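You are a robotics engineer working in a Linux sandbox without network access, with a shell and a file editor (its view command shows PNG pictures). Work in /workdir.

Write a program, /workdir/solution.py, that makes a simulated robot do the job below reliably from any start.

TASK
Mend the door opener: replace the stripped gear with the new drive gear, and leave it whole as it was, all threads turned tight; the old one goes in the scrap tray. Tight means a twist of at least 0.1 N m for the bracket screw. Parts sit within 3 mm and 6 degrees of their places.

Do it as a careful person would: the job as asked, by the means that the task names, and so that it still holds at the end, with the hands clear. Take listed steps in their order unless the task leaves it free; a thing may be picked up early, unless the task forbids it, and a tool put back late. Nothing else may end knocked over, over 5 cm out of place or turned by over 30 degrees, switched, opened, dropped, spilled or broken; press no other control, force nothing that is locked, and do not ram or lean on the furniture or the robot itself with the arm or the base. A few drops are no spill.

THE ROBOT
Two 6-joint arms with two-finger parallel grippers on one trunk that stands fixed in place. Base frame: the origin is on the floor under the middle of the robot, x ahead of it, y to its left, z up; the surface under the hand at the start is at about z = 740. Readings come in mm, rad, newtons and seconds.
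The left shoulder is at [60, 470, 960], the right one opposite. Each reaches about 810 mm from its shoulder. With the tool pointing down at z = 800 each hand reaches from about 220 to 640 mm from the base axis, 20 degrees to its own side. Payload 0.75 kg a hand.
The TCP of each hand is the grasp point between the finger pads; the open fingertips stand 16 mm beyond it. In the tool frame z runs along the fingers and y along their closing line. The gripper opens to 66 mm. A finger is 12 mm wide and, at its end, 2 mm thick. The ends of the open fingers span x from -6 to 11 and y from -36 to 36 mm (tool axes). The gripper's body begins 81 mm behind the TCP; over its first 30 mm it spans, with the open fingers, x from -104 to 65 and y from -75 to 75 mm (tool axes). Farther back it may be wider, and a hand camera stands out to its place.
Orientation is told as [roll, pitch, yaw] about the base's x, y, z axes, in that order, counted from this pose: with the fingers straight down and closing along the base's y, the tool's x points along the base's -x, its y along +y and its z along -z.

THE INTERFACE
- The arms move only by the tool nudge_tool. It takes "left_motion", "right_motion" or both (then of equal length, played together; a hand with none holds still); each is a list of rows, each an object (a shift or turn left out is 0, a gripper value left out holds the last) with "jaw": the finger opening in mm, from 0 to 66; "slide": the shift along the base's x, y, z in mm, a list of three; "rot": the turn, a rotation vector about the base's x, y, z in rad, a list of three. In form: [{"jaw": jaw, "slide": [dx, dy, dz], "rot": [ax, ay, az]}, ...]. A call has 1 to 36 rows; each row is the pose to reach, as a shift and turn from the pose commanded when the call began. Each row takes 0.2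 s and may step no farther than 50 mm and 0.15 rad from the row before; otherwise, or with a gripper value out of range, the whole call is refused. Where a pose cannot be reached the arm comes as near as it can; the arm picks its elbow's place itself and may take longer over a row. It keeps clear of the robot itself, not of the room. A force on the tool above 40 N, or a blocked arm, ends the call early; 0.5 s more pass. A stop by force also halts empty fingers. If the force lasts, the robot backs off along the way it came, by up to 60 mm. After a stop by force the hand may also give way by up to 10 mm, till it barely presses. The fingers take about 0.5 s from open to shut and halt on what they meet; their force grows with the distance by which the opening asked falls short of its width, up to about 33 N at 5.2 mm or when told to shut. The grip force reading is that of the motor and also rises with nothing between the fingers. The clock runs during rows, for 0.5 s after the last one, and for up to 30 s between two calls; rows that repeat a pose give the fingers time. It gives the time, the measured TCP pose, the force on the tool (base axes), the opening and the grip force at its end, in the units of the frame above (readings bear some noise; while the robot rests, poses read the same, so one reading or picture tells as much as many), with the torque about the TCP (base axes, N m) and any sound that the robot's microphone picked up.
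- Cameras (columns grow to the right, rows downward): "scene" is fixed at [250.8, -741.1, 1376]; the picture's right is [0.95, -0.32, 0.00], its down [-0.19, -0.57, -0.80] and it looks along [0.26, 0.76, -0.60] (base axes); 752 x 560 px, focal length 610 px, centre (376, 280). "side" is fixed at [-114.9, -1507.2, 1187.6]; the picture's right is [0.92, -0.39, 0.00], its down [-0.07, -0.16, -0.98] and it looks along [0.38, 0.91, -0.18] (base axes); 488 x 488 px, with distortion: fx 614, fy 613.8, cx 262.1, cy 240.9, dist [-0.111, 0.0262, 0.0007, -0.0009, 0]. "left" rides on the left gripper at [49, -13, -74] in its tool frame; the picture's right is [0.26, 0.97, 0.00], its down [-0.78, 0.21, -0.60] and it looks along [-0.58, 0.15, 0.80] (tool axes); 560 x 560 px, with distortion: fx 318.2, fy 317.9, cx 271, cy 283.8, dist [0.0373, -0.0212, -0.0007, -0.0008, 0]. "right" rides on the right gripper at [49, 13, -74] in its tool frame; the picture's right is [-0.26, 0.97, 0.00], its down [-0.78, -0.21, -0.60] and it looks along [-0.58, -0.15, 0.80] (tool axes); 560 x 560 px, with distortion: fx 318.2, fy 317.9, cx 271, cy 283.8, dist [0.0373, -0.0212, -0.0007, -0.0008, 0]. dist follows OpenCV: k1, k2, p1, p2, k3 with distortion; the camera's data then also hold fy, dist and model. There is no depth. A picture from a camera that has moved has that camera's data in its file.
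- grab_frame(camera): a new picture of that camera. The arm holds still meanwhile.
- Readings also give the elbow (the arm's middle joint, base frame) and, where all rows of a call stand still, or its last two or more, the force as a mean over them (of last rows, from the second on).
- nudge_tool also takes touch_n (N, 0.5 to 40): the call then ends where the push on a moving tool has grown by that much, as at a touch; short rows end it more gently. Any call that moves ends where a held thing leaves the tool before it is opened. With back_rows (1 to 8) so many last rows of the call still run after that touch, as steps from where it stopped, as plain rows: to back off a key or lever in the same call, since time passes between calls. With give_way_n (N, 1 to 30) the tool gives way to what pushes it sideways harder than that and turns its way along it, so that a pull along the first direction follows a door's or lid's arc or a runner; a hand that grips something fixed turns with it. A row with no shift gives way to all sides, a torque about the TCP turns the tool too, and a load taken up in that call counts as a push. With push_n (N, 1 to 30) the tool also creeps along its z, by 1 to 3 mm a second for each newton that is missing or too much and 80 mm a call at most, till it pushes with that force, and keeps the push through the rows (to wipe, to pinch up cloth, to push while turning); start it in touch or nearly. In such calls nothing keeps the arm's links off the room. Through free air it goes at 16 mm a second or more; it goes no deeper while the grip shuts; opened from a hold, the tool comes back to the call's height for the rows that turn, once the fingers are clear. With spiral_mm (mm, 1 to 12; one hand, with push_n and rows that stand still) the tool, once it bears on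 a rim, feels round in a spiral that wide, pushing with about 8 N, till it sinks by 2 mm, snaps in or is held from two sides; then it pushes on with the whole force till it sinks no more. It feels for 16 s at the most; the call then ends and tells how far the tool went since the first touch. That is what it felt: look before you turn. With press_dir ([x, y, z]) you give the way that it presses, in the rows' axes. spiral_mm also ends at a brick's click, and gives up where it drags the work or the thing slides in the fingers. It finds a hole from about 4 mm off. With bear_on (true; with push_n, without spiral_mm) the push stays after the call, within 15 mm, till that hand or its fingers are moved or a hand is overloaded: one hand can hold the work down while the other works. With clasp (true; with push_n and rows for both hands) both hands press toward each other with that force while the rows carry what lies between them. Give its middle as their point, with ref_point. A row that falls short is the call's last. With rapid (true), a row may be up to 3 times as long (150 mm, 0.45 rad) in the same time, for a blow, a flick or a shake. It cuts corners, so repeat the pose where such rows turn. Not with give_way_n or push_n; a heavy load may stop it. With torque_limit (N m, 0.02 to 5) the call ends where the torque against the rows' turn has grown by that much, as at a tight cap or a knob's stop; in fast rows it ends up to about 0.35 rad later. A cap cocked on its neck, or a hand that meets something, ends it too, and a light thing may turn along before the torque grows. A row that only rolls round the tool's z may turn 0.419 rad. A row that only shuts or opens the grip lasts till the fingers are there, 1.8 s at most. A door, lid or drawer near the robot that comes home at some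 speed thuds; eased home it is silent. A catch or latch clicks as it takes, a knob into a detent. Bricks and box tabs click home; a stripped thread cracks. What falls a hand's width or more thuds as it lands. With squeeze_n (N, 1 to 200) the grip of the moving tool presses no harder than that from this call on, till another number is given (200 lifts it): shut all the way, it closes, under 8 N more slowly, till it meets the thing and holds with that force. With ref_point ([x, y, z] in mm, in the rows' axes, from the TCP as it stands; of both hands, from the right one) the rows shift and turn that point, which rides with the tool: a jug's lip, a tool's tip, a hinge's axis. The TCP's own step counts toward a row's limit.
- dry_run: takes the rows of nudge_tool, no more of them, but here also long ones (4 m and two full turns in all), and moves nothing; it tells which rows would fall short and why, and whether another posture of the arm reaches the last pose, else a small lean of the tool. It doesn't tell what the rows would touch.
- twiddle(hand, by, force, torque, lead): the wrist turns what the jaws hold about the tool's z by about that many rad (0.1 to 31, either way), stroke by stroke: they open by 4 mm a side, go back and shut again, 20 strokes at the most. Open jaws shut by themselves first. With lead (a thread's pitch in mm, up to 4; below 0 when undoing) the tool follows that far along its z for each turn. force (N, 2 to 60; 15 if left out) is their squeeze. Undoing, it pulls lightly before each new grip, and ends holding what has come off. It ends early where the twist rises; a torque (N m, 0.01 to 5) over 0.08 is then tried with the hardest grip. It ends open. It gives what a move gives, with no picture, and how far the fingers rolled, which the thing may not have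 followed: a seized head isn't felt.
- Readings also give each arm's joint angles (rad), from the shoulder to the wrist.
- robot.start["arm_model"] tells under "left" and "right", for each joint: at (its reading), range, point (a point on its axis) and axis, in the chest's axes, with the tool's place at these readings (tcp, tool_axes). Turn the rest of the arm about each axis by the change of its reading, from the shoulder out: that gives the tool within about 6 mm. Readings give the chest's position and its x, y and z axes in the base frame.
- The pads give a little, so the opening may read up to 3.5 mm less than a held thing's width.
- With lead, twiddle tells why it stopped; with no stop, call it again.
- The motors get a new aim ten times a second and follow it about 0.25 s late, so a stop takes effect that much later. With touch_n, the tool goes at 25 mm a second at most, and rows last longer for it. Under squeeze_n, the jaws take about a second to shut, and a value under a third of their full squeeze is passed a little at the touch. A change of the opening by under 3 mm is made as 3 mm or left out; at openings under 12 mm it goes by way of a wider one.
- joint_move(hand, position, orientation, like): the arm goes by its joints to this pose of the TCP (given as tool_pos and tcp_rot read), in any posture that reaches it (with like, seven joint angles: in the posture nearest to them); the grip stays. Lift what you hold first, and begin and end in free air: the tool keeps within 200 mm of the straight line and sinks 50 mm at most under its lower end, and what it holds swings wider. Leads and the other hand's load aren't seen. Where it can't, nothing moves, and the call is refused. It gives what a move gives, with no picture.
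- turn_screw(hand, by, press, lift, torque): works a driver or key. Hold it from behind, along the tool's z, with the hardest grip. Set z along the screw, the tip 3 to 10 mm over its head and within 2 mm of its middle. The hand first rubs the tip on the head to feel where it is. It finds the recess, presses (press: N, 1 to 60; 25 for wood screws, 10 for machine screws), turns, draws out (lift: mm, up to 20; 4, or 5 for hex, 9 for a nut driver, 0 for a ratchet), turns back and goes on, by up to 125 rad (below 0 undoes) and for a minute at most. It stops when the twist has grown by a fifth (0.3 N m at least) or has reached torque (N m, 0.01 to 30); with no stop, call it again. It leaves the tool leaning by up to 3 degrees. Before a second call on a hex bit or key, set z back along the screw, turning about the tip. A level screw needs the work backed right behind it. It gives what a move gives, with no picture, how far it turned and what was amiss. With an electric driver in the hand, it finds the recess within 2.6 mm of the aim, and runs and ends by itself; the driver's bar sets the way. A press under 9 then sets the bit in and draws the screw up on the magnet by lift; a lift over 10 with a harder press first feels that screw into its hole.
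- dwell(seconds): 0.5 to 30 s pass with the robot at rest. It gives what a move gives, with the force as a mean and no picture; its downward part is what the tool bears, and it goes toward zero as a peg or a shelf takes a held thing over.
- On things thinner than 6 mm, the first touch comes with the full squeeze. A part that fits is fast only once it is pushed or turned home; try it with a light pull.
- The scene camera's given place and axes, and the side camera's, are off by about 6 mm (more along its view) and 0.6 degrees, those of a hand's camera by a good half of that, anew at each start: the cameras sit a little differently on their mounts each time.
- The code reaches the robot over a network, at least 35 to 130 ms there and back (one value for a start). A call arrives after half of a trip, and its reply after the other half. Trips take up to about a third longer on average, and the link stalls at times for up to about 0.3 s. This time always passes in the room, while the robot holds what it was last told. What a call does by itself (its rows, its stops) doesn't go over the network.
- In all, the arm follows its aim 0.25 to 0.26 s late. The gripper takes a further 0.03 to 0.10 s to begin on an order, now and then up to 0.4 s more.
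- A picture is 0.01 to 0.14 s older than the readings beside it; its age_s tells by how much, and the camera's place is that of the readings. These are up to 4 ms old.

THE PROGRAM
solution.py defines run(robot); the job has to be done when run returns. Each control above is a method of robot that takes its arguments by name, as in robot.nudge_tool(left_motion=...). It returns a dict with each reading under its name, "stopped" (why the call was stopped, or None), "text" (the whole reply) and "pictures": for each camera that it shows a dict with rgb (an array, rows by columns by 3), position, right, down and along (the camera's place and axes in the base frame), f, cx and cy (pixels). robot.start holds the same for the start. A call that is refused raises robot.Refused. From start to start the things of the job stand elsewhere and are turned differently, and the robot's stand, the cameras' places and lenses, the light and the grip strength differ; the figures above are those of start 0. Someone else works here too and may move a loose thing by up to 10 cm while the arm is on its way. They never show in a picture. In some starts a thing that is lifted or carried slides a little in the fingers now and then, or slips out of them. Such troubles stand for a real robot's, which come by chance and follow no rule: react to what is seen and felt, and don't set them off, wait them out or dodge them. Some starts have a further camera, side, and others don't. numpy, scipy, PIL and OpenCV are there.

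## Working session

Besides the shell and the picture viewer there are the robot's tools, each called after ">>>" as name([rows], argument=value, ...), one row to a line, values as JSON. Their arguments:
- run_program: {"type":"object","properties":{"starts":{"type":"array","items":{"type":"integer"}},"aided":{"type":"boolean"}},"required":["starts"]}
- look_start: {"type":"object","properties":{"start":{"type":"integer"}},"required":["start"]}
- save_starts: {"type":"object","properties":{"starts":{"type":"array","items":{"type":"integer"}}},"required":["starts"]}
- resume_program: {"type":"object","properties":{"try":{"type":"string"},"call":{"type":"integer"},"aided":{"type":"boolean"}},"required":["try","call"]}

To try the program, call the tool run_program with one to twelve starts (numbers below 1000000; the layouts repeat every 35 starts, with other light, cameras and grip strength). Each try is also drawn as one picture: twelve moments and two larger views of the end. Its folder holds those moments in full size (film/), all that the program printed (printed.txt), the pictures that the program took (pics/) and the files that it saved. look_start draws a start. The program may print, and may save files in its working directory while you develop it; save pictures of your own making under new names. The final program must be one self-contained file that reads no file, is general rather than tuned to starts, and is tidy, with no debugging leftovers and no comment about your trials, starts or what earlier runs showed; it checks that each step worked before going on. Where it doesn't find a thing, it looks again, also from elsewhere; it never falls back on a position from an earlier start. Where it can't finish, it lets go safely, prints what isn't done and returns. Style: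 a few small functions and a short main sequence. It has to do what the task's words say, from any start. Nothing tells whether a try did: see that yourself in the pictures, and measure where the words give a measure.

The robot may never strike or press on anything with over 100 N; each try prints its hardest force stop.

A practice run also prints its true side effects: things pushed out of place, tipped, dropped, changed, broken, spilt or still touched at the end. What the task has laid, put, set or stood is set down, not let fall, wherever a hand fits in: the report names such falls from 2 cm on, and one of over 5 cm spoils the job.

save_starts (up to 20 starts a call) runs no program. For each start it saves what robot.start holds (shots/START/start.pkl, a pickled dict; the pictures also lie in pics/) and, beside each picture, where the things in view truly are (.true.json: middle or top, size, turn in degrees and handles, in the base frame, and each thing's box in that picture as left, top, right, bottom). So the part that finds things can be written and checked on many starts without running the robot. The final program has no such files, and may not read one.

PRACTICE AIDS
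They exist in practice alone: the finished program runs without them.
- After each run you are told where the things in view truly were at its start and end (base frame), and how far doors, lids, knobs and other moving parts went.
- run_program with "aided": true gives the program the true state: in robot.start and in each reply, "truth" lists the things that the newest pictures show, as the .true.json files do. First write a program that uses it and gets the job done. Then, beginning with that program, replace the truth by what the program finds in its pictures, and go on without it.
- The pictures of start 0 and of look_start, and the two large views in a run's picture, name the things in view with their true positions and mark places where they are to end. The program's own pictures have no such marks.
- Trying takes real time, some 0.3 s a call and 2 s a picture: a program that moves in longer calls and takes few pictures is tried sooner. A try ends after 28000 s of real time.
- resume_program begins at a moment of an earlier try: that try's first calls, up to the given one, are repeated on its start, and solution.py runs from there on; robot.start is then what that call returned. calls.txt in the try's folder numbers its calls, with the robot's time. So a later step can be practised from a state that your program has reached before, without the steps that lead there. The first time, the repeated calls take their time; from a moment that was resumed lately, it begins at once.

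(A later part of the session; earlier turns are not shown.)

>>> run_program(starts=[1066,1019], aided=true)

```text
start 1066: the program ran to its end; ended at 1508 s after 900 calls; force stops 0; side effects: none; picture: runs/106_start1066/film.png
truly, at the start (base frame, mm): new drive gear middle [462.0, 263.0, 755.0], turned -57.0 degrees; bearing bracket middle [400.0, 10.0, 818.0], turned -90.0 degrees; chain sprocket middle [400.0, 10.0, 833.0], turned -90.0 degrees; bracket screw middle [400.0, 68.0, 811.0], turned -90.0 degrees; bracket screw middle [400.0, -48.0, 811.0], turned -90.0 degrees; shaft cap middle [400.0, 10.0, 851.0], turned -90.0 degrees; stripped gear middle [400.0, 10.0, 789.0], turned -90.0 degrees; scrap tray inside top [435.0, -196.0, 744.0], turned 2.0 degrees; cross screwdriver middle [327.0, -304.0, 848.0], turned -99.0 degrees; screw block middle [313.0, -242.0, 775.0], turned -81.0 degrees; scrap tray middle [435.0, -196.0, 754.0], turned -88.0 degrees
truly, at the end (base frame, mm): new drive gear middle [399.0, 10.0, 789.0], turned -61.0 degrees; bearing bracket middle [400.0, 10.0, 818.0], turned -91.0 degrees; chain sprocket middle [400.0, 10.0, 833.0], turned -89.0 degrees; bracket screw middle [400.0, 68.0, 811.0], turned -179.0 degrees; bracket screw middle [400.0, -48.0, 811.0], turned -103.0 degrees; shaft cap middle [400.0, 10.0, 851.0], turned -90.0 degrees; stripped gear middle [443.0, -193.0, 759.0], turned -151.0 degrees; scrap tray inside top [435.0, -195.0, 744.0], turned 2.0 degrees; cross screwdriver middle [327.0, -305.0, 848.0], turned -75.0 degrees; screw block middle [314.0, -242.0, 775.0], turned -80.0 degrees; scrap tray middle [435.0, -195.0, 754.0], turned -88.0 degrees
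 900  1508 ## end 17 cpu 39.39

start 1019: the program ran to its end; ended at 1714 s after 1064 calls; force stops 0; side effects: none; picture: runs/106_start1019/film.png
truly, at the start (base frame, mm): new drive gear middle [366.0, 326.0, 755.0], turned 27.0 degrees; bearing bracket middle [350.0, 60.0, 818.0], turned -90.0 degrees; chain sprocket middle [350.0, 60.0, 833.0], turned -90.0 degrees; bracket screw middle [350.0, 118.0, 811.0], turned -90.0 degrees; bracket screw middle [350.0, 2.0, 811.0], turned -90.0 degrees; shaft cap middle [350.0, 60.0, 851.0], turned -90.0 degrees; stripped gear middle [350.0, 60.0, 789.0], turned -90.0 degrees; scrap tray inside top [466.0, -116.0, 744.0], turned 13.0 degrees; cross screwdriver middle [315.0, -286.0, 848.0], turned -118.0 degrees; screw block middle [323.0, -224.0, 775.0], turned -100.0 degrees; scrap tray middle [466.0, -116.0, 754.0], turned -77.0 degrees; leaflet middle [698.0, 137.0, 873.0], turned -90.0 degrees
truly, at the end (base frame, mm): new drive gear middle [350.0, 60.0, 789.0], turned -22.0 degrees; bearing bracket middle [350.0, 59.0, 818.0], turned -90.0 degrees; chain sprocket middle [350.0, 60.0, 833.0], turned -91.0 degrees; bracket screw middle [350.0, 118.0, 811.0], turned -156.0 degrees; bracket screw middle [350.0, 2.0, 811.0], turned -111.0 degrees; shaft cap middle [350.0, 60.0, 851.0], turned 19.0 degrees; stripped gear middle [465.0, -112.0, 759.0], turned -131.0 degrees; scrap tray inside top [467.0, -116.0, 744.0], turned 13.0 degrees; cross screwdriver middle [315.0, -287.0, 848.0], turned -119.0 degrees; screw block middle [323.0, -224.0, 775.0], turned -100.0 degrees
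Trying again: the shaft cap is not where it was.
1064  1714 ## end 17 cpu 42.52
```

```bash
cd /workdir/dev; python3 sm.py 106 | cut -c1-220 | head -40; python3 mp.py final; python3 lint.py; cp ../solution.py final_106.py; wc ../solution.py; awk 'length>120' ../solution.py | wc -l; grep -n -i "truth\|#D\|open(\|pickle\|harness" ../solution.py | head
```

```text
106_start1019 ## end 17 rocks  sweeps 5
    [15] 1015 the shaft cap is not where it was
106_start1066 ## end 17 rocks 5:2 sweeps 2
unused def run
nodoc turn
nodoc turn_of
nodoc pose
nodoc apply
nodoc moved
nodoc raised
nodoc heading
nodoc lean
nodoc level
nodoc flat
nodoc first
nodoc spread
red 176 unused ['b']
nodoc red
blue 180 unused ['g']
nodoc blue
nodoc cream
nodoc yellow
nodoc brown
nodoc white
nodoc steel
nodoc grey
nodoc line
nodoc ring
nodoc oblong
nodoc toothed
nodoc placed
nodoc best_fit
nodoc make_things
nodoc finger_outline
nodoc finger_bulk
nodoc spot_aslant
nodoc let_go
set_down 1155 unused ['part']
nodoc set_down
nodoc return_driver
nodoc park
nodoc scrap
nodoc refit
nodoc go_home
nodoc plan
nodoc run
nodoc __init__
nodoc project
nodoc ray
nodoc colour
nodoc shows
nodoc __init__
nodoc __init__
nodoc get
nodoc joints
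nodoc wrist
nodoc reading
nodoc reading_at
nodoc joints_at
nodoc within_reach
nodoc room
nodoc follow
nodoc settle
nodoc travel_alone
nodoc jaw
nodoc holds
nodoc check_grip
nodoc rock
nodoc __init__
nodoc call
nodoc picture
nodoc nearest
nodoc holder
nodoc on_shaft
nodoc seat
nodoc scene
nodoc map_table
nodoc cheapest
nodoc fault
nodoc lift
[(26, 'make_things'), (24, 'survey'), (23, 'stand_driver'), (22, 'free_spot'), (22, 'fit'), (21, 'spin'), (21, 'go'), (19, 'take'), (19, 'land'), (18, 'tighten'), (18, 'take_driver'), (18, 'plan')] 166
 1595  9899 72816 ../solution.py
0
```

```bash
cd /workdir; sed -n 1,440p solution.py
```

```text
"""Replace the stripped drive gear of the door opener.

Lengths are in mm, angles in rad, poses are 4 x 4 matrices in the base frame.
"""
import copy
import itertools

import cv2
import numpy as np
from numpy.linalg import inv, norm
from scipy.ndimage import maximum_filter1d
from scipy.spatial.transform import Rotation

TABLE = 740
UP = np.array([0., 0, 1])
DOWN = np.diag([-1., 1., -1.])


class Failed(Exception):
    """A step did not work."""


class Missed(Failed):
    """An attempt went wrong in a way that another one may mend."""


class Stuck(Missed):
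    """A part does not come off the shaft."""


# ---------------------------------------------------------------- poses

def turn(v):
    return Rotation.from_rotvec(v).as_matrix()


def turn_of(R):
    return Rotation.from_matrix(R).as_rotvec()


def pose(p=(0, 0, 0), R=np.eye(3)):
    T = np.eye(4)
    T[:3, :3], T[:3, 3] = R, p
    return T


def apply(T, P):
    return np.asarray(P, float) @ T[:3, :3].T + T[:3, 3]


def gap_to(A, B):
    """The shift and turn that take pose A to pose B."""
    return np.r_[B[:3, 3] - A[:3, 3], turn_of(B[:3, :3] @ A[:3, :3].T)]


def moved(T, d):
    return pose(T[:3, 3] + d[:3], turn(d[3:]) @ T[:3, :3])


def about(p, v):
    """The turn v about the point p."""
    return pose(p, turn(v)) @ pose(-p)


def raised(T, dz):
    return pose(UP * dz) @ T


def heading(v):
    return np.arctan2(v[1], v[0])


def lean(T):
    return np.arccos(min(abs(T[2, 2]), 1))


def level(p, yaw=0.):
    return pose(p, turn(UP * yaw))


def flat(T):
    return level(T[:3, 3], heading(T[:, 0]))


def spun(T, yaw):
    """The pose T turned about its own axis to face that way."""
    return T @ level((0, 0, 0), heading(T[:3, :2].T @ [np.cos(yaw), np.sin(yaw), 0]))


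def pointing(yaw, tilt=0.):
    """Axes of a hand that points down, tilted toward the heading yaw."""
    return turn(UP * yaw) @ turn([0, -tilt, 0]) @ DOWN


def first(option):
    return option[0]


def spread(*sigma):
    return np.diag(np.square(np.array(sigma, float)))


# ---------------------------------------------------------------- pictures

MAP = np.stack(np.meshgrid(np.arange(150, 800, 2.), np.arange(-700, 700, 2.)), -1)


class View:
    """A picture (red, green, blue, and how far it is from dark grey) with the pose of its camera."""

    def __init__(self, picture, T=None):
        rgb = np.asarray(picture['rgb'], np.float32)
        self.rgb = np.dstack([rgb, 1.5 * rgb.max(2) - rgb.min(2)])
        self.img = cv2.GaussianBlur(self.rgb, (0, 0), .8)
        self.f = np.array([picture['f'], picture.get('fy', picture['f'])])
        self.c = np.array([picture['cx'], picture['cy']]) - .5
        self.dist = np.array(picture.get('dist', np.zeros(5)), float)
        axes = turn(turn_of(np.array([picture['right'], picture['down'], picture['along']]).T))
        self.T = pose(picture['position'], axes) if T is None else T
        self.hidden = np.zeros(self.rgb.shape[:2], np.uint8)

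    def coarser(self, p, grain):
        """This view with pixels of at least grain mm at the point p."""
        size = min(round(len(self.rgb) * norm(p - self.T[:3, 3]) / self.f[0] / grain), len(self.rgb))
        view, k = copy.copy(self), size / len(self.rgb)
        view.rgb, view.hidden = (cv2.resize(a, None, fx=k, fy=k, interpolation=cv2.INTER_AREA)
                                 for a in (self.rgb, self.hidden))
        view.img, view.f, view.c = cv2.GaussianBlur(view.rgb, (0, 0), 1.), self.f * k, (self.c + .5) * k - .5
        return view

    def project(self, P):
        q = (P - self.T[:3, 3]) @ self.T[:3, :3]
        x, y = np.moveaxis(q[..., :2] / np.maximum(q[..., 2:], 1.), -1, 0)
        k1, k2, p1, p2, _ = self.dist
        r = np.minimum(x * x + y * y, 2.)
        g = 1 + k1 * r + k2 * r * r
        return self.c + self.f * np.stack([x * g + 2 * p1 * x * y + p2 * (r + 2 * x * x),
                                           y * g + 2 * p2 * x * y + p1 * (r + 2 * y * y)], -1)

    def ray(self, u):
        K = np.array([[self.f[0], 0, self.c[0]], [0, self.f[1], self.c[1]], [0, 0, 1]])
        d = self.T[:3, :3] @ np.r_[cv2.undistortPoints(np.array([[u]], float), K, self.dist).ravel(), 1]
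        return d / norm(d)

    def colour(self, u):
        m = np.asarray(u, np.float32)
        return cv2.remap(self.img, m[..., 0], m[..., 1], cv2.INTER_LINEAR, borderMode=cv2.BORDER_REPLICATE)

    def shows(self, u):
        h, w = self.hidden.shape
        x, y = np.clip(u[..., 0], 0, w - 1).astype(int), np.clip(u[..., 1], 0, h - 1).astype(int)
        return (x > 2) & (x < w - 3) & (y > 2) & (y < h - 3) & (self.hidden[y, x] == 0)

    def without(self, P):
        """This view with all that lies behind the points P left out."""
        view, hull = copy.copy(self), cv2.convexHull(np.clip(self.project(P), -3000, 3000).astype(np.int32))
        view.hidden = cv2.polylines(cv2.fillConvexPoly(self.hidden.copy(), hull, 1), [hull], True, 1, 9)
        return view

    def plan(self, z):
        """Red, green and blue on the map's cells at the height z; zero where nothing is seen."""
        u = self.project(np.dstack([MAP, np.full(MAP.shape[:2], z)]))
        return np.moveaxis(self.colour(u)[..., :3] * self.shows(u)[..., None], -1, 0)

    def patches(self, colour, z, size, bridge=6):
        """Level poses of the patches of a colour that measure about size at the height z."""
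        mask = cv2.morphologyEx(colour(*self.plan(z)).astype(np.uint8), cv2.MORPH_OPEN, np.ones((3, 3)))
        mask = cv2.morphologyEx(mask, cv2.MORPH_CLOSE, np.ones((bridge // 2, bridge // 2)))
        for contour in cv2.findContours(mask, cv2.RETR_EXTERNAL, cv2.CHAIN_APPROX_SIMPLE)[0]:
            middle, sides, angle = cv2.minAreaRect(MAP[contour[:, 0, 1], contour[:, 0, 0]].astype(np.float32))
            ratio = np.sort(sides) / np.sort(size)
            if ratio.min() > .55 and ratio.max() < 1.9:
                yield level([*middle, z], np.radians(angle + 90 * (sides[0] > sides[1])))


def red(r, g, b):
    return r > 2.1 * g + 5


def blue(r, g, b):
    return b > 1.25 * r + 8


def cream(r, g, b):
    return (g > .7 * r) & (b * r < .9 * g * g) & (r > 80)


def yellow(r, g, b):
    return cream(r, g, b) & (b * r < .66 * g * g)


def brown(r, g, b):
    return (r > 1.15 * g) & (r < 1.9 * g) & (g > 1.1 * b) & (r > 35)


def white(r, g, b):
    return (b > .55 * r) & (b > 1.7 * np.median(b[brown(r, g, b)]))


def steel(r, g, b):
    return (r < .7 * b * np.median((r / (b + 1))[brown(r, g, b)])) & (b < 1.6 * r)


def grey(r, g, b):
    return steel(r, g, b) & ~white(r, g, b)


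# ---------------------------------------------------------------- outlines
# One row for each sample of an edge: point, tangent, outward direction, the colour that the inside
# has more of, and the height of the wall below the edge.

BLUE, RED, WOOD, PALE = np.array([[-1, 0, 1, 0], [1, -1, 0, 0], [.8, .4, -.7, 0], [.7, .5, -.4, 0]])
WHITE, LIGHT, DARK, STEEL = np.array([[0, .3, .7, 0], [.33, .33, .33, 0], [0, 0, 0, -1], [-1, 0, 1, -.3]])


def line(a, b, out, cue, wall=0., step=5.):
    a, b = np.array(a, float), np.array(b, float)
    n = max(2, int(norm(b - a) / step))
    return np.hstack([a + np.outer((np.arange(n) + .5) / n, b - a),
                      np.tile(np.r_[(b - a) / norm(b - a), out, cue, wall], (n, 1))])


def ring(r, z, cue, wall=0., n=24, at=(0, 0)):
    a = np.arange(n) * 2 * np.pi / n
    out = np.stack([np.cos(a), np.sin(a), 0 * a], 1)
    return np.hstack([out * r + [*at, z], np.cross(UP, out), out, np.tile(np.r_[cue, wall], (n, 1))])


def turned(*profile):
    """Points on a round body, from pairs of radius and height."""
    return np.vstack([ring(r, z, LIGHT, n=12)[:, :3] for r, z in profile])


def oblong(x, y, z, cue, wall=0., corner=0., step=5.):
    sides = [((s * x, corner - y, z), (s * x, y - corner, z), (s, 0, 0)) for s in (-1, 1)]
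    ends = [((corner - x, s * y, z), (x - corner, s * y, z), (0, s, 0)) for s in (-1, 1)]
    return np.vstack([line(*edge, cue, wall, step) for edge in sides + ends])


def toothed(root, tip, count, z, cue, wall):
    a = (np.arange(count)[:, None] + [-.375, -.15, .15, .375]).ravel() * 2 * np.pi / count
    P = np.c_[np.c_[np.cos(a), np.sin(a)] * np.tile([root, tip, tip, root], count)[:, None], np.full(len(a), z)]
    return np.vstack([line(p, q, np.cross(q - p, UP) / norm(q - p), cue, wall) for p, q in zip(P, np.roll(P, -1, 0))])


def placed(E, T):
    return np.hstack([apply(T, E[:, :3]), E[:, 3:6] @ T[:3, :3].T, E[:, 6:9] @ T[:3, :3].T, E[:, 9:]])


def lay(view, E, T):
    """The points of the outline E that bound it in this view, their pixels and outward normals."""
    P = E[:, :3].copy()
    P[:, 2] -= E[:, 13] * (np.sum((apply(inv(T), view.T[:3, 3]) - P) * E[:, 6:9], 1) > 0)
    u, along, out = (view.project(apply(T, P + d)) for d in (0, E[:, 3:6] * .1, E[:, 6:9] * .1))
    n = (along - u)[:, ::-1] * [1, -1]
    return P, u, n * (np.sign(np.sum(n * (out - u), 1)) / (norm(n, axis=1) + 1e-9))[:, None]


def match(view, E, u, n, reach, least):
    """How far along its normal each sample meets a fitting edge, and how clear that is."""
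    d = np.arange(-reach - 2, reach + 2.01, .5)
    probe = u[:, None] + d[:, None] * n[:, None]
    side = (n[:, ::-1] * [1, -1])[:, None]
    c = sum(np.einsum('ndk,nk->nd', view.colour(probe + k * side), E[:, 9:13]) for k in (-1.5, 0, 1.5)) / 3
    s = (c[:, :-6] - c[:, 6:]) * view.shows(probe[:, 3:-3])
    a, b, c, d = s[:, :-2], s[:, 1:-1], s[:, 2:], d[4:-4]
    peak = (b >= a) & (b >= c) & (a > 0) & (c > 0) & (b > least)
    best = np.arange(len(s)), np.argmax(peak * b * np.exp(-.35 * (d / reach) ** 2), 1)
    a, b, c = a[best], b[best], c[best]
    return d[best[1]] + .25 * (a - c) / np.minimum(a - 2 * b + c, -1e-6), peak[best] * np.minimum(b / (3 * least), 1)


def fit(view, E, expected, pivot, doubt, guess=None, reaches=(10, 7, 5, 3, 2, 2), least=7):
    """Fit an outline's pose to a view. Gives the pose, the share that matches, and the doubt left."""
    T = expected if guess is None else guess
    local, prior = apply(inv(expected), pivot), inv(doubt)
    for reach in reaches:
        P, u, n = lay(view, E, T)
        seen = view.shows(u)
        if seen.sum() < max(6, .15 * len(E)):
            return expected, 0., doubt
        P, u, n = P[seen], u[seen], n[seen]
        off, w = match(view, E[seen], u, n, reach, least)
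        goal = u + off[:, None] * n
        for scale in (reach / 2, reach / 3, reach / 4):
            X, c = apply(T, P), apply(T, local)
            u = view.project(X)
            r = np.sum((goal - u) * n, 1)
            g = np.stack([np.sum((view.project(X + e * .1) - u) * n, 1) * 10 for e in np.eye(3)], 1)
            J, W = np.hstack([g, np.cross(X - c, g)]), .5 * w / (1 + (r / max(scale, .6)) ** 2) ** 2
            H = J.T @ (J * W[:, None]) + prior
            d = np.linalg.solve(H, J.T @ (W * r) - prior @ np.r_[c - pivot, gap_to(expected, T)[3:]])
            T = pose(d[:3]) @ about(c, d[3:]) @ T
    return T, np.average((w > 0) & (abs(r) < 1.2), weights=1 / (((n @ n.T) ** 8).sum(1) + 10)), inv(H)


def sweep(view, E, T, span, step=3, count=3):
    """The likeliest poses among those that T gives when it is swung about the camera."""
    _, u, n = lay(view, E, T)
    seen = view.shows(u)
    if seen.sum() < 6:
        return [T]
    g = np.arange(-span, span + 1, step)
    shifts = np.stack(np.meshgrid(g, g), -1).reshape(-1, 1, 2)
    at = u + shifts
    s = np.einsum('snk,nk->sn', view.colour(at - 4 * n) - view.colour(at + 4 * n), E[:, 9:13])
    score = (np.clip(s, -15, 40) * view.shows(at) / (((n @ n.T) ** 8 * seen).sum(1) + 10)).sum(1)
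    middle, eye, poses = u[seen].mean(0), view.T[:3, 3], []
    for _ in range(count):
        best = shifts[np.argmax(score), 0]
        score[norm(shifts[:, 0] - best, axis=1) < 9] = -np.inf
        poses.append(about(eye, np.cross(view.ray(middle), view.ray(middle + best))) @ T)
    return poses


def best_fit(fits):
    return max(fits, key=lambda f: f[1], default=(None, 0.))


# ---------------------------------------------------------------- the things
# Each frame has its origin in the middle of the thing's underside; the opener's lies under its shaft.

PLATE = np.vstack([
    line((-60.3, -90, 18), (-60.3, 200, 18), (-1, 0, 0), BLUE, 2),
    line((-60, -90.1, 18), (105, -90.1, 18), (0, -1, 0), BLUE, 2, 4),
    line((-60, 200.9, 18), (105, 200.9, 18), (0, 1, 0), BLUE, 2, 4),
    line((105.1, -90, 48.7), (105.1, 120, 48.7), (1, 0, 0), BLUE),
    line((-75.5, -105, 13), (-75.5, 216, 13), (-1, 0, 0), WOOD, 0, 6),
    line((-75, -105.4, 13), (119, -105.4, 13), (0, -1, 0), WOOD, 0, 6),
    line((-75, 216.3, 13), (119, 216.3, 13), (0, 1, 0), WOOD, 0, 6)])
BRACKET = oblong(20, 72, 3.5, BLUE, 3.5, step=2)
BRACKET = BRACKET[abs(BRACKET[:, 1]) > 43]
POSTS = np.vstack([ring(3, 71, -LIGHT, n=12, at=(0, y)) for y in (-58, 58)])
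SCREWS = {'left': (0, 58, 77.5), 'right': (0, -58, 77.5)}
HEAD = ring(5.4, 0, -BLUE, n=16)
FITTINGS = np.vstack([ring(13, 85, -BLUE), *(placed(HEAD, pose(p)) for p in SCREWS.values())])
HOLE = ring(4.5, 0, -LIGHT, n=16)
PINCH = np.array([2., 0, 10])
HOLSTER = pose((0, -60, 5))


class Thing:
    """What a thing looks like, how it is held, and where it is."""
    grain, bridge, turns, phases, sure, shown, play = .1, 6, 2, (0,), .6, .5, .14
    detail, standoff, ends_alike, other_edges, other_colours = None, 15, False, (), ()
    T, held, misses, searches, fell, askew = None, None, 0, 0, False, False

    def __init__(self, name, size, edges, colour, mark, **more):
        self.name, self.edges, self.colour, self.mark = name, edges, colour, np.array(mark)
        x, y, z = np.array(size) / [2, 2, 1]
        self.patch, self.height, self.boxes, self.round = size[:2], z, [(-x, -y, 0, x, y, z)], x == y
        corners = list(itertools.product((-x, x), (-y, y), (0, z)))
        self.hull = turned((x, 0), (x, z / 2), (x / 2, z)) if self.round else corners
        self.bulk = np.array([(a * x, b * y, 0) for a in (-1, 0, 1) for b in (-1, -.5, 0, .5, 1)
                              if not self.round or a * a + b * b < 1.3])
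        self.__dict__.update(more)

    def fit(self, view, T, shift, tilt, reaches=(10, 7, 5, 3, 2, 2), axes=np.eye(3), height=0):
        """The pose near T that fits best, and how well. Shift and tilt are the doubts along and about the axes."""
        edges, grain = self.detail if self.detail and max(shift) < 5 else (self.edges, self.grain)
        view, axes = view.coarser(T[:3, 3], grain), np.kron(np.eye(2), axes)
        doubt = axes @ spread(*shift, *tilt, .1) @ axes.T
        found, good, _ = best_fit(fit(view, E, T @ level((0, 0, 0), phase), apply(T, UP * height), doubt, None, reaches)
                                  for E in (edges, *self.other_edges) for phase in self.phases)
        if self.round:
            found = found @ level((0, 0, 0), -heading((inv(T) @ found)[:, 0]))
        return found, good * min(1, view.shows(lay(view, edges, found)[1]).mean() / self.shown)

    def guesses(self, view, z):
        """Poses at the height z that the patches of the thing's colour suggest."""
        for patch in itertools.chain(*(view.patches(colour, z + self.mark[2], self.patch, self.bridge)
                                       for colour in (self.colour, *self.other_colours))):
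            for yaw in np.linspace(0, 2 * np.pi, 1 if self.round else self.turns, endpoint=False):
                T = patch @ level((0, 0, 0), yaw) @ pose(-self.mark)
                yield T if self.round else level(sweep(view, self.edges, T, 21, count=1)[0][:3, 3], heading(T[:, 0]))

    def search(self, view, z=TABLE, near=None, radius=np.inf):
        """The best fit of the thing, upright at the height z."""
        guesses = [T for T in self.guesses(view, z) if near is None or norm((T - near)[:2, 3]) < radius]
        if near is not None:
            guesses = [T for T in guesses if self.round or T[:2, 0] @ near[:2, 0] > 0]
            guesses += [pose((x, y, 0)) @ near for x, y in ((0, 0), (18, 18), (18, -18), (-18, 18), (-18, -18))]
        fits = [self.fit(view, T, (20, 20, 6), (.02, .02)) for T in guesses]
        if fits and self.ends_alike:
            fits.append(self.fit(view, best_fit(fits)[0] @ level((0, 0, 0), np.pi), (20, 20, 6), (.02, .02)))
        return best_fit(fits)

    def aslant(self, view, near):
        """The best fit of the thing, tilted any way, about the level pose near."""
        tilts = [np.zeros(3), *.4 * ring(1, 0, LIGHT, n=8)[:, :3]]
        T, _ = best_fit(self.fit(view, near @ pose(R=turn(tilt)), (8, 8, 12), (.15, .15)) for tilt in tilts)
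        return self.fit(view, T, (4, 4, 8), (.15, .15))

    def grips(self):
        """Poses of the hand in the frame of the thing: tilted more and more about the closing line."""
        ways = [(0, 1)] if self.round else [(side * np.pi / 2, sign) for side in (-1, 1) for sign in (-1, 1)]
        return [pose(UP * max(self.pinch, 4 if self.fell else -9), pointing(yaw, sign * tilt)) @ pose(-PINCH)
                for yaw, sign in ways for tilt in np.arange(0, .75 if self.round else .36, .07)]


def make_things():
    bore = ring(6.3, 30, -LIGHT, n=12)
    gear = dict(mark=(0, 0, 12), grain=1.5, seat=34, pinch=22, width=28.4,
                detail=(np.vstack([bore, ring(28.2, 13.5, -LIGHT, n=32)]), .6))
    holes = [ring(3.2, 70, -LIGHT, n=8, at=(0, y)) for y in (5, 55)]
    return dict(
        opener=Thing('opener', (40, 144, 0), np.vstack([PLATE, placed(BRACKET, pose(UP * 72))]), blue, (0, 0, 77),
                     bridge=70, sure=.5,
                     boxes=[(-76, -106, 0, 119, 217, 20), (98, -90, 0, 108, 200, 50), (0, 85, 0, 90, 200, 92),
                            (-55, 95, 0, -5, 195, 55), (-22, -72, 0, 22, 72, 82), (-25, -25, 0, 25, 25, 119)]),
        cap=Thing('shaft cap', (25, 25, 17), ring(11.45, 17, RED, 17), red, (0, 0, 12),
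                  grain=.5, seat=102, pinch=11, width=22.4),
        sprocket=Thing('sprocket', (48, 48, 17), toothed(20, 25.7, 12, 4, DARK, 4), grey, (0, 0, 3),
                       other_edges=[toothed(20, 25.7, 12, 4, STEEL, 4)], other_colours=[steel],
                       grain=.6, phases=(0, .13, .26, .39), seat=85, pinch=11.5, width=22.4),
        bracket=Thing('bracket', (40, 144, 14), BRACKET, blue, (0, 0, 5),
                      grain=.4, bridge=30, play=.02, seat=72, pinch=-1, width=39.8,
                      detail=(np.vstack([BRACKET, ring(12.9, 12.3, -BLUE, n=48)]), .4)),
        old=Thing('stripped gear', (71, 71, 30), ring(34, 13, WOOD, 13, 48), cream, **gear),
        new=Thing('new gear', (71, 71, 30), np.vstack([bore, ring(34, 13, WHITE, 13, 48)]), white, **gear),
        tray=Thing('scrap tray', (110, 130, 28), oblong(55, 65, 28, RED, 28, 14), red, (0, 0, 20), grain=1.5, turns=1,
                   shown=.4, standoff=130),
        block=Thing('screwdriver block', (70, 162, 70), np.vstack([oblong(35, 81, 70, PALE, 0, 3), *holes]), yellow,
                    (0, -60, 197), patch=(34, 34), turns=24, grain=1, sure=.7, shown=.9, ends_alike=True),
        driver=Thing('screwdriver', (44, 44, 207), None, yellow, (0, 0, 195), width=24, play=.1, patch=(207, 44),
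                     bulk=np.outer(np.arange(0, 200, 20), UP), hull=turned((10, 97), (16, 110), (16, 135))))


# ---------------------------------------------------------------- the arms

TIPS = np.array([3.5, 0, 16])
FINGERS = np.array([(2, 28, 8, 9), (2, -28, 8, 9), (2, 0, 8, 9), (0, 38, -30, 22), (0, -38, -30, 22)], float)
BODY = np.array([(0, 50, -85, 28), (0, -50, -85, 28), (47, 0, -84, 25), (-80, 0, -105, 28), (-45, 0, -110, 28),
                 (0, 0, -135, 45), (0, 0, -195, 42)], float)


def finger_outline(gap):
    parts = []
    for s in (-1, 1):
        near, far = np.array([8.9, s * (gap / 2 + 1.3), 16]), np.array([-1.2, s * gap / 2, 16])
```

>>> run_program(starts=[1071,1072,1073,1074,1075,1076,1077,1078,1079,1080,1081,1082])

```text
start 1071: the program ran to its end; ended at 1481 s after 934 calls; force stops 0; side effects: none; picture: runs/107_start1071/film.png
truly, at the start (base frame, mm): new drive gear middle [539.0, 358.0, 755.0], turned -81.0 degrees; bearing bracket middle [400.0, 10.0, 818.0], turned -90.0 degrees; chain sprocket middle [400.0, 10.0, 833.0], turned -90.0 degrees; bracket screw middle [400.0, 68.0, 811.0], turned -90.0 degrees; bracket screw middle [400.0, -48.0, 811.0], turned -90.0 degrees; shaft cap middle [400.0, 10.0, 851.0], turned -90.0 degrees; stripped gear middle [400.0, 10.0, 789.0], turned -90.0 degrees; scrap tray inside top [523.0, -210.0, 744.0], turned 20.0 degrees; cross screwdriver middle [318.0, -380.0, 848.0], turned -126.0 degrees; screw block middle [335.0, -319.0, 775.0], turned -108.0 degrees; scrap tray middle [523.0, -210.0, 754.0], turned -70.0 degrees
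truly, at the end (base frame, mm): new drive gear middle [400.0, 9.0, 789.0], turned -147.0 degrees; bearing bracket middle [400.0, 11.0, 818.0], turned -91.0 degrees; chain sprocket middle [400.0, 10.0, 833.0], turned -91.0 degrees; bracket screw middle [400.0, 68.0, 811.0], turned -149.0 degrees; bracket screw middle [400.0, -48.0, 811.0], turned -93.0 degrees; shaft cap middle [400.0, 10.0, 851.0], turned -89.0 degrees; stripped gear middle [527.0, -208.0, 759.0], turned -114.0 degrees; scrap tray inside top [523.0, -210.0, 744.0], turned 20.0 degrees; cross screwdriver middle [318.0, -382.0, 848.0], turned -151.0 degrees; screw block middle [335.0, -319.0, 775.0], turned -108.0 degrees; scrap tray middle [523.0, -210.0, 754.0], turned -70.0 degrees
The new gear is in, and the opener is whole again.

start 1072: the program ran to its end; ended at 1538 s after 993 calls; force stops 0; side effects: none; picture: runs/107_start1072/film.png
truly, at the start (base frame, mm): new drive gear middle [487.0, 181.0, 755.0], turned -106.0 degrees; bearing bracket middle [450.0, -140.0, 818.0], turned -90.0 degrees; chain sprocket middle [450.0, -140.0, 833.0], turned -90.0 degrees; bracket screw middle [450.0, -82.0, 811.0], turned -90.0 degrees; bracket screw middle [450.0, -198.0, 811.0], turned -90.0 degrees; shaft cap middle [450.0, -140.0, 851.0], turned -90.0 degrees; stripped gear middle [450.0, -140.0, 789.0], turned -90.0 degrees; scrap tray inside top [562.0, -351.0, 744.0], turned -17.0 degrees; cross screwdriver middle [384.0, -501.0, 848.0], turned -78.0 degrees; screw block middle [349.0, -447.0, 775.0], turned -60.0 degrees; scrap tray middle [562.0, -351.0, 754.0], turned -107.0 degrees
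truly, at the end (base frame, mm): new drive gear middle [450.0, -140.0, 789.0], turned 164.0 degrees; bearing bracket middle [450.0, -140.0, 818.0], turned -90.0 degrees; chain sprocket middle [294.0, -77.0, 748.0], turned -80.0 degrees; bracket screw middle [445.0, -82.0, 819.0], turned -90.0 degrees; bracket screw middle [456.0, -198.0, 819.0], turned -99.0 degrees; shaft cap middle [330.0, -138.0, 748.0], turned -79.0 degrees; stripped gear middle [567.0, -348.0, 759.0], turned -75.0 degrees; scrap tray inside top [562.0, -351.0, 744.0], turned -17.0 degrees; cross screwdriver middle [384.0, -501.0, 848.0], turned -78.0 degrees; screw block middle [349.0, -447.0, 775.0], turned -60.0 degrees; scrap tray middle [562.0, -351.0, 754.0], turned -107.0 degrees
Trying again: the sprocket is not in the hand.
Trying again: the bracket is not in the hand.
Trying again: the left screw is not in its hole.
Trying again: the left screw is not in its hole.
Trying again: the left screw is not in its hole.
Trying again: the left screw is not in its hole.
Trying again: the left screw is not in its hole.
Trying again: the left screw is not in its hole.
Stopped: the left screw is not in its hole. Not done: put the bracket back, run in the right screw, run in the left screw, tighten the right screw, tighten the left screw, put the screwdriver back, put the sprocket back, put the cap back, clear the hands

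start 1073: the program ran to its end; ended at 1481 s after 934 calls; force stops 0; side effects: none; picture: runs/107_start1073/film.png
truly, at the start (base frame, mm): new drive gear middle [505.0, 149.0, 755.0], turned 157.0 degrees; bearing bracket middle [350.0, -40.0, 818.0], turned -90.0 degrees; chain sprocket middle [350.0, -40.0, 833.0], turned -90.0 degrees; bracket screw middle [350.0, 18.0, 811.0], turned -90.0 degrees; bracket screw middle [350.0, -98.0, 811.0], turned -90.0 degrees; shaft cap middle [350.0, -40.0, 851.0], turned -90.0 degrees; stripped gear middle [350.0, -40.0, 789.0], turned -90.0 degrees; scrap tray inside top [496.0, -286.0, 744.0], turned -14.0 degrees; cross screwdriver middle [325.0, -303.0, 848.0], turned -111.0 degrees; screw block middle [325.0, -240.0, 775.0], turned -93.0 degrees; scrap tray middle [496.0, -286.0, 754.0], turned -104.0 degrees
truly, at the end (base frame, mm): new drive gear middle [350.0, -41.0, 789.0], turned 116.0 degrees; bearing bracket middle [351.0, -40.0, 818.0], turned -90.0 degrees; chain sprocket middle [350.0, -40.0, 833.0], turned -87.0 degrees; bracket screw middle [350.0, 18.0, 811.0], turned -60.0 degrees; shaft cap middle [350.0, -40.0, 851.0], turned -88.0 degrees; stripped gear middle [501.0, -279.0, 759.0], turned -141.0 degrees; scrap tray inside top [496.0, -286.0, 744.0], turned -14.0 degrees; cross screwdriver middle [326.0, -303.0, 848.0], turned -117.0 degrees; screw block middle [325.0, -240.0, 775.0], turned -93.0 degrees; scrap tray middle [496.0, -286.0, 754.0], turned -104.0 degrees
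The new gear is in, and the opener is whole again.

start 1074: the program ran to its end; ended at 1497 s after 934 calls; force stops 1, the hardest at 40 N; side effects: none; picture: runs/107_start1074/film.png
truly, at the start (base frame, mm): new drive gear middle [466.0, 219.0, 755.0], turned 119.0 degrees; bearing bracket middle [400.0, -40.0, 818.0], turned -90.0 degrees; chain sprocket middle [400.0, -40.0, 833.0], turned -90.0 degrees; bracket screw middle [400.0, 18.0, 811.0], turned -90.0 degrees; bracket screw middle [400.0, -98.0, 811.0], turned -90.0 degrees; shaft cap middle [400.0, -40.0, 851.0], turned -90.0 degrees; stripped gear middle [400.0, -40.0, 789.0], turned -90.0 degrees; scrap tray inside top [484.0, -276.0, 744.0], turned 28.0 degrees; cross screwdriver middle [350.0, -308.0, 848.0], turned -83.0 degrees; screw block middle [321.0, -252.0, 775.0], turned -65.0 degrees; scrap tray middle [484.0, -276.0, 754.0], turned -62.0 degrees; leaflet middle [695.0, 50.0, 873.0], turned -92.0 degrees
truly, at the end (base frame, mm): new drive gear middle [400.0, -40.0, 789.0], turned 129.0 degrees; bearing bracket middle [400.0, -40.0, 818.0], turned -91.0 degrees; chain sprocket middle [400.0, -40.0, 833.0], turned -92.0 degrees; bracket screw middle [400.0, 18.0, 811.0], turned -65.0 degrees; bracket screw middle [400.0, -98.0, 811.0], turned -106.0 degrees; shaft cap middle [400.0, -40.0, 851.0], turned -92.0 degrees; stripped gear middle [487.0, -273.0, 759.0], turned -160.0 degrees; scrap tray inside top [484.0, -276.0, 744.0], turned 28.0 degrees; cross screwdriver middle [347.0, -311.0, 848.0], turned -21.0 degrees; screw block middle [322.0, -251.0, 775.0], turned -65.0 degrees; scrap tray middle [484.0, -276.0, 754.0], turned -62.0 degrees
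The new gear is in, and the opener is whole again.

start 1075: the program ran to its end; ended at 1466 s after 952 calls; force stops 0; side effects: none; picture: runs/107_start1075/film.png
truly, at the start (base frame, mm): new drive gear middle [492.0, 149.0, 755.0], turned -155.0 degrees; bearing bracket middle [350.0, -90.0, 818.0], turned -90.0 degrees; chain sprocket middle [350.0, -90.0, 833.0], turned -90.0 degrees; bracket screw middle [350.0, -32.0, 811.0], turned -90.0 degrees; bracket screw middle [350.0, -148.0, 811.0], turned -90.0 degrees; shaft cap middle [350.0, -90.0, 851.0], turned -90.0 degrees; stripped gear middle [350.0, -90.0, 789.0], turned -90.0 degrees; scrap tray inside top [498.0, -344.0, 744.0], turned 18.0 degrees; cross screwdriver middle [307.0, -377.0, 848.0], turned -129.0 degrees; screw block middle [326.0, -316.0, 775.0], turned -111.0 degrees; scrap tray middle [498.0, -344.0, 754.0], turned -72.0 degrees; leaflet middle [705.0, -1.0, 873.0], turned -79.0 degrees
truly, at the end (base frame, mm): new drive gear middle [350.0, -90.0, 789.0], turned -117.0 degrees; bearing bracket middle [349.0, -90.0, 818.0], turned -89.0 degrees; chain sprocket middle [350.0, -90.0, 833.0], turned -90.0 degrees; bracket screw middle [350.0, -32.0, 811.0], turned -134.0 degrees; bracket screw middle [350.0, -148.0, 811.0], turned 178.0 degrees; shaft cap middle [350.0, -90.0, 851.0], turned -110.0 degrees; stripped gear middle [499.0, -341.0, 759.0], turned -167.0 degrees; scrap tray inside top [498.0, -344.0, 744.0], turned 17.0 degrees; cross screwdriver middle [308.0, -376.0, 848.0], turned -142.0 degrees; screw block middle [327.0, -316.0, 775.0], turned -111.0 degrees; scrap tray middle [498.0, -344.0, 754.0], turned -73.0 degrees
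The new gear is in, and the opener is whole again.

start 1076: the program ran to its end; ended at 2003 s after 1265 calls; force stops 0; side effects: none; picture: runs/107_start1076/film.png
truly, at the start (base frame, mm): new drive gear middle [585.0, 292.0, 755.0], turned 28.0 degrees; bearing bracket middle [450.0, 10.0, 818.0], turned -90.0 degrees; chain sprocket middle [450.0, 10.0, 833.0], turned -90.0 degrees; bracket screw middle [450.0, 68.0, 811.0], turned -90.0 degrees; bracket screw middle [450.0, -48.0, 811.0], turned -90.0 degrees; shaft cap middle [450.0, 10.0, 851.0], turned -90.0 degrees; stripped gear middle [450.0, 10.0, 789.0], turned -90.0 degrees; scrap tray inside top [578.0, -189.0, 744.0], turned -7.0 degrees; cross screwdriver middle [398.0, -365.0, 848.0], turned -110.0 degrees; screw block middle [397.0, -301.0, 775.0], turned -92.0 degrees; scrap tray middle [578.0, -189.0, 754.0], turned -97.0 degrees
truly, at the end (base frame, mm): new drive gear middle [450.0, 10.0, 789.0], turned -5.0 degrees; bearing bracket middle [450.0, 10.0, 818.0], turned -91.0 degrees; chain sprocket middle [450.0, 10.0, 833.0], turned -94.0 degrees; bracket screw middle [450.0, 68.0, 811.0], turned -72.0 degrees; bracket screw middle [450.0, -48.0, 811.0], turned -145.0 degrees; shaft cap middle [450.0, 10.0, 851.0], turned -92.0 degrees; stripped gear middle [585.0, -195.0, 759.0], turned -112.0 degrees; scrap tray inside top [578.0, -189.0, 744.0], turned -7.0 degrees; cross screwdriver middle [399.0, -368.0, 848.0], turned -138.0 degrees; screw block middle [397.0, -301.0, 775.0], turned -91.0 degrees
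Trying again: the hole in the screwdriver block was not seen.
The new gear is in, and the opener is whole again.

start 1077: the program ran to its end; ended at 1559 s after 953 calls; force stops 1, the hardest at 40 N; side effects: none; picture: runs/107_start1077/film.png
truly, at the start (base frame, mm): new drive gear middle [517.0, -20.0, 755.0], turned 92.0 degrees; bearing bracket middle [350.0, -40.0, 818.0], turned -90.0 degrees; chain sprocket middle [350.0, -40.0, 833.0], turned -90.0 degrees; bracket screw middle [350.0, 18.0, 811.0], turned -90.0 degrees; bracket screw middle [350.0, -98.0, 811.0], turned -90.0 degrees; shaft cap middle [350.0, -40.0, 851.0], turned -90.0 degrees; stripped gear middle [350.0, -40.0, 789.0], turned -90.0 degrees; scrap tray inside top [491.0, -242.0, 744.0], turned 26.0 degrees; cross screwdriver middle [321.0, -385.0, 848.0], turned -118.0 degrees; screw block middle [329.0, -322.0, 775.0], turned -100.0 degrees; scrap tray middle [491.0, -242.0, 754.0], turned -64.0 degrees
truly, at the end (base frame, mm): new drive gear middle [350.0, -40.0, 789.0], turned 103.0 degrees; bearing bracket middle [351.0, -40.0, 818.0], turned -91.0 degrees; chain sprocket middle [350.0, -40.0, 833.0], turned -89.0 degrees; bracket screw middle [350.0, 18.0, 811.0], turned -140.0 degrees; bracket screw middle [350.0, -98.0, 811.0], turned -110.0 degrees; shaft cap middle [350.0, -40.0, 851.0], turned -89.0 degrees; stripped gear middle [491.0, -238.0, 759.0], turned -139.0 degrees; scrap tray inside top [491.0, -242.0, 744.0], turned 26.0 degrees; cross screwdriver middle [321.0, -385.0, 848.0], turned -103.0 degrees; screw block middle [329.0, -322.0, 775.0], turned -100.0 degrees; scrap tray middle [491.0, -242.0, 754.0], turned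 -64.0 degrees
The new gear is in, and the opener is whole again.

start 1078: the program ran to its end; ended at 1551 s after 981 calls; force stops 0; side effects: none; picture: runs/107_start1078/film.png
truly, at the start (base frame, mm): new drive gear middle [504.0, 326.0, 755.0], turned -130.0 degrees; bearing bracket middle [450.0, -40.0, 818.0], turned -90.0 degrees; chain sprocket middle [450.0, -40.0, 833.0], turned -90.0 degrees; bracket screw middle [450.0, 18.0, 811.0], turned -90.0 degrees; bracket screw middle [450.0, -98.0, 811.0], turned -90.0 degrees; shaft cap middle [450.0, -40.0, 851.0], turned -90.0 degrees; stripped gear middle [450.0, -40.0, 789.0], turned -90.0 degrees; scrap tray inside top [551.0, -258.0, 744.0], turned 15.0 degrees; cross screwdriver middle [424.0, -420.0, 848.0], turned -81.0 degrees; screw block middle [393.0, -365.0, 775.0], turned -63.0 degrees; scrap tray middle [551.0, -258.0, 754.0], turned -75.0 degrees
truly, at the end (base frame, mm): new drive gear middle [450.0, -40.0, 789.0], turned -158.0 degrees; bearing bracket middle [450.0, -39.0, 818.0], turned -91.0 degrees; chain sprocket middle [450.0, -40.0, 833.0], turned -94.0 degrees; bracket screw middle [450.0, 18.0, 811.0], turned -141.0 degrees; bracket screw middle [450.0, -98.0, 811.0], turned -142.0 degrees; shaft cap middle [450.0, -40.0, 851.0], turned -152.0 degrees; stripped gear middle [556.0, -262.0, 759.0], turned -155.0 degrees; scrap tray inside top [551.0, -258.0, 744.0], turned 15.0 degrees; cross screwdriver middle [418.0, -423.0, 848.0], turned -23.0 degrees; screw block middle [393.0, -365.0, 775.0], turned -62.0 degrees; scrap tray middle [551.0, -258.0, 754.0], turned -75.0 degrees
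The new gear is in, and the opener is whole again.

start 1079: the program ran to its end; ended at 1498 s after 898 calls; force stops 0; side effects: none; picture: runs/107_start1079/film.png
truly, at the start (base frame, mm): new drive gear middle [683.0, 300.0, 755.0], turned 117.0 degrees; bearing bracket middle [400.0, 10.0, 818.0], turned -90.0 degrees; chain sprocket middle [400.0, 10.0, 833.0], turned -90.0 degrees; bracket screw middle [400.0, 68.0, 811.0], turned -90.0 degrees; bracket screw middle [400.0, -48.0, 811.0], turned -90.0 degrees; shaft cap middle [400.0, 10.0, 851.0], turned -90.0 degrees; stripped gear middle [400.0, 10.0, 789.0], turned -90.0 degrees; scrap tray inside top [473.0, -228.0, 744.0], turned -1.0 degrees; cross screwdriver middle [302.0, -296.0, 848.0], turned -108.0 degrees; screw block middle [300.0, -233.0, 775.0], turned -90.0 degrees; scrap tray middle [473.0, -228.0, 754.0], turned -91.0 degrees
truly, at the end (base frame, mm): new drive gear middle [400.0, 10.0, 789.0], turned 84.0 degrees; bearing bracket middle [400.0, 10.0, 818.0], turned -90.0 degrees; chain sprocket middle [400.0, 10.0, 833.0], turned -89.0 degrees; bracket screw middle [400.0, 68.0, 811.0], turned -139.0 degrees; bracket screw middle [400.0, -48.0, 811.0], turned -101.0 degrees; shaft cap middle [400.0, 10.0, 851.0], turned -89.0 degrees; stripped gear middle [473.0, -222.0, 759.0], turned -133.0 degrees; scrap tray inside top [473.0, -228.0, 744.0], turned -1.0 degrees; cross screwdriver middle [303.0, -297.0, 848.0], turned -115.0 degrees; screw block middle [300.0, -233.0, 775.0], turned -90.0 degrees; scrap tray middle [473.0, -228.0, 754.0], turned -91.0 degrees
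The new gear is in, and the opener is whole again.

start 1080: the program ran to its end; ended at 1615 s after 1029 calls; force stops 1, the hardest at 40 N; side effects: none; picture: runs/107_start1080/film.png
truly, at the start (base frame, mm): new drive gear middle [554.0, 169.0, 755.0], turned -107.0 degrees; bearing bracket middle [400.0, -40.0, 818.0], turned -90.0 degrees; chain sprocket middle [400.0, -40.0, 833.0], turned -90.0 degrees; bracket screw middle [400.0, 18.0, 811.0], turned -90.0 degrees; bracket screw middle [400.0, -98.0, 811.0], turned -90.0 degrees; shaft cap middle [400.0, -40.0, 851.0], turned -90.0 degrees; stripped gear middle [400.0, -40.0, 789.0], turned -90.0 degrees; scrap tray inside top [527.0, -282.0, 744.0], turned -5.0 degrees; cross screwdriver middle [383.0, -379.0, 848.0], turned -74.0 degrees; screw block middle [346.0, -329.0, 775.0], turned -56.0 degrees
truly, at the end (base frame, mm): new drive gear middle [474.0, -13.0, 792.0], turned 82.0 degrees; bearing bracket middle [401.0, -40.0, 818.0], turned -91.0 degrees; chain sprocket middle [400.0, -40.0, 833.0], turned -93.0 degrees; bracket screw middle [400.0, 18.0, 811.0], turned -138.0 degrees; bracket screw middle [400.0, -98.0, 811.0], turned -101.0 degrees; shaft cap middle [400.0, -40.0, 851.0], turned -92.0 degrees; stripped gear middle [400.0, -39.0, 789.0], turned -91.0 degrees; scrap tray inside top [527.0, -282.0, 744.0], turned -5.0 degrees; cross screwdriver middle [380.0, -378.0, 848.0], turned -57.0 degrees; screw block middle [346.0, -329.0, 775.0], turned -56.0 degrees; scrap tray middle [527.0, -282.0, 754.0], turned -95.0 degrees
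Trying again: the left arm was stopped on its way.
The new gear is in, and the opener is whole again.

start 1081: the program ran to its end; ended at 1494 s after 915 calls; force stops 0; side effects: none; picture: runs/107_start1081/film.png
truly, at the start (base frame, mm): new drive gear middle [530.0, 378.0, 755.0], turned 179.0 degrees; bearing bracket middle [400.0, 10.0, 818.0], turned -90.0 degrees; chain sprocket middle [400.0, 10.0, 833.0], turned -90.0 degrees; bracket screw middle [400.0, 68.0, 811.0], turned -90.0 degrees; bracket screw middle [400.0, -48.0, 811.0], turned -90.0 degrees; shaft cap middle [400.0, 10.0, 851.0], turned -90.0 degrees; stripped gear middle [400.0, 10.0, 789.0], turned -90.0 degrees; scrap tray inside top [429.0, -247.0, 744.0], turned -2.0 degrees; cross screwdriver middle [320.0, -327.0, 848.0], turned -99.0 degrees; screw block middle [307.0, -265.0, 775.0], turned -81.0 degrees; scrap tray middle [429.0, -247.0, 754.0], turned -92.0 degrees
truly, at the end (base frame, mm): new drive gear middle [400.0, 10.0, 789.0], turned 98.0 degrees; bearing bracket middle [400.0, 10.0, 818.0], turned -91.0 degrees; chain sprocket middle [400.0, 10.0, 833.0], turned -92.0 degrees; bracket screw middle [400.0, 68.0, 811.0], turned -179.0 degrees; bracket screw middle [400.0, -48.0, 811.0], turned -108.0 degrees; shaft cap middle [400.0, 10.0, 851.0], turned -90.0 degrees; stripped gear middle [433.0, -240.0, 759.0], turned -134.0 degrees; scrap tray inside top [429.0, -247.0, 744.0], turned -2.0 degrees; cross screwdriver middle [319.0, -326.0, 848.0], turned -89.0 degrees; screw block middle [307.0, -265.0, 775.0], turned -81.0 degrees; scrap tray middle [429.0, -247.0, 754.0], turned -92.0 degrees
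The new gear is in, and the opener is whole again.

start 1082: the program ran to its end; ended at 1520 s after 959 calls; force stops 0; side effects: none; picture: runs/107_start1082/film.png
truly, at the start (base frame, mm): new drive gear middle [612.0, 176.0, 755.0], turned 76.0 degrees; bearing bracket middle [450.0, 60.0, 818.0], turned -90.0 degrees; chain sprocket middle [450.0, 60.0, 833.0], turned -90.0 degrees; bracket screw middle [450.0, 118.0, 811.0], turned -90.0 degrees; bracket screw middle [450.0, 2.0, 811.0], turned -90.0 degrees; shaft cap middle [450.0, 60.0, 851.0], turned -90.0 degrees; stripped gear middle [450.0, 60.0, 789.0], turned -90.0 degrees; scrap tray inside top [674.0, -151.0, 744.0], turned -35.0 degrees; cross screwdriver middle [349.0, -235.0, 848.0], turned -121.0 degrees; screw block middle [360.0, -173.0, 775.0], turned -103.0 degrees
truly, at the end (base frame, mm): new drive gear middle [450.0, 60.0, 789.0], turned 79.0 degrees; bearing bracket middle [450.0, 60.0, 818.0], turned -91.0 degrees; chain sprocket middle [450.0, 60.0, 833.0], turned -85.0 degrees; bracket screw middle [450.0, 118.0, 811.0], turned -139.0 degrees; bracket screw middle [450.0, 2.0, 811.0], turned -139.0 degrees; shaft cap middle [450.0, 60.0, 851.0], turned -88.0 degrees; stripped gear middle [679.0, -148.0, 759.0], turned -97.0 degrees; scrap tray inside top [674.0, -151.0, 744.0], turned -35.0 degrees; cross screwdriver middle [343.0, -232.0, 848.0], turned -69.0 degrees; screw block middle [360.0, -173.0, 775.0], turned -103.0 degrees
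The new gear is in, and the opener is whole again.
```

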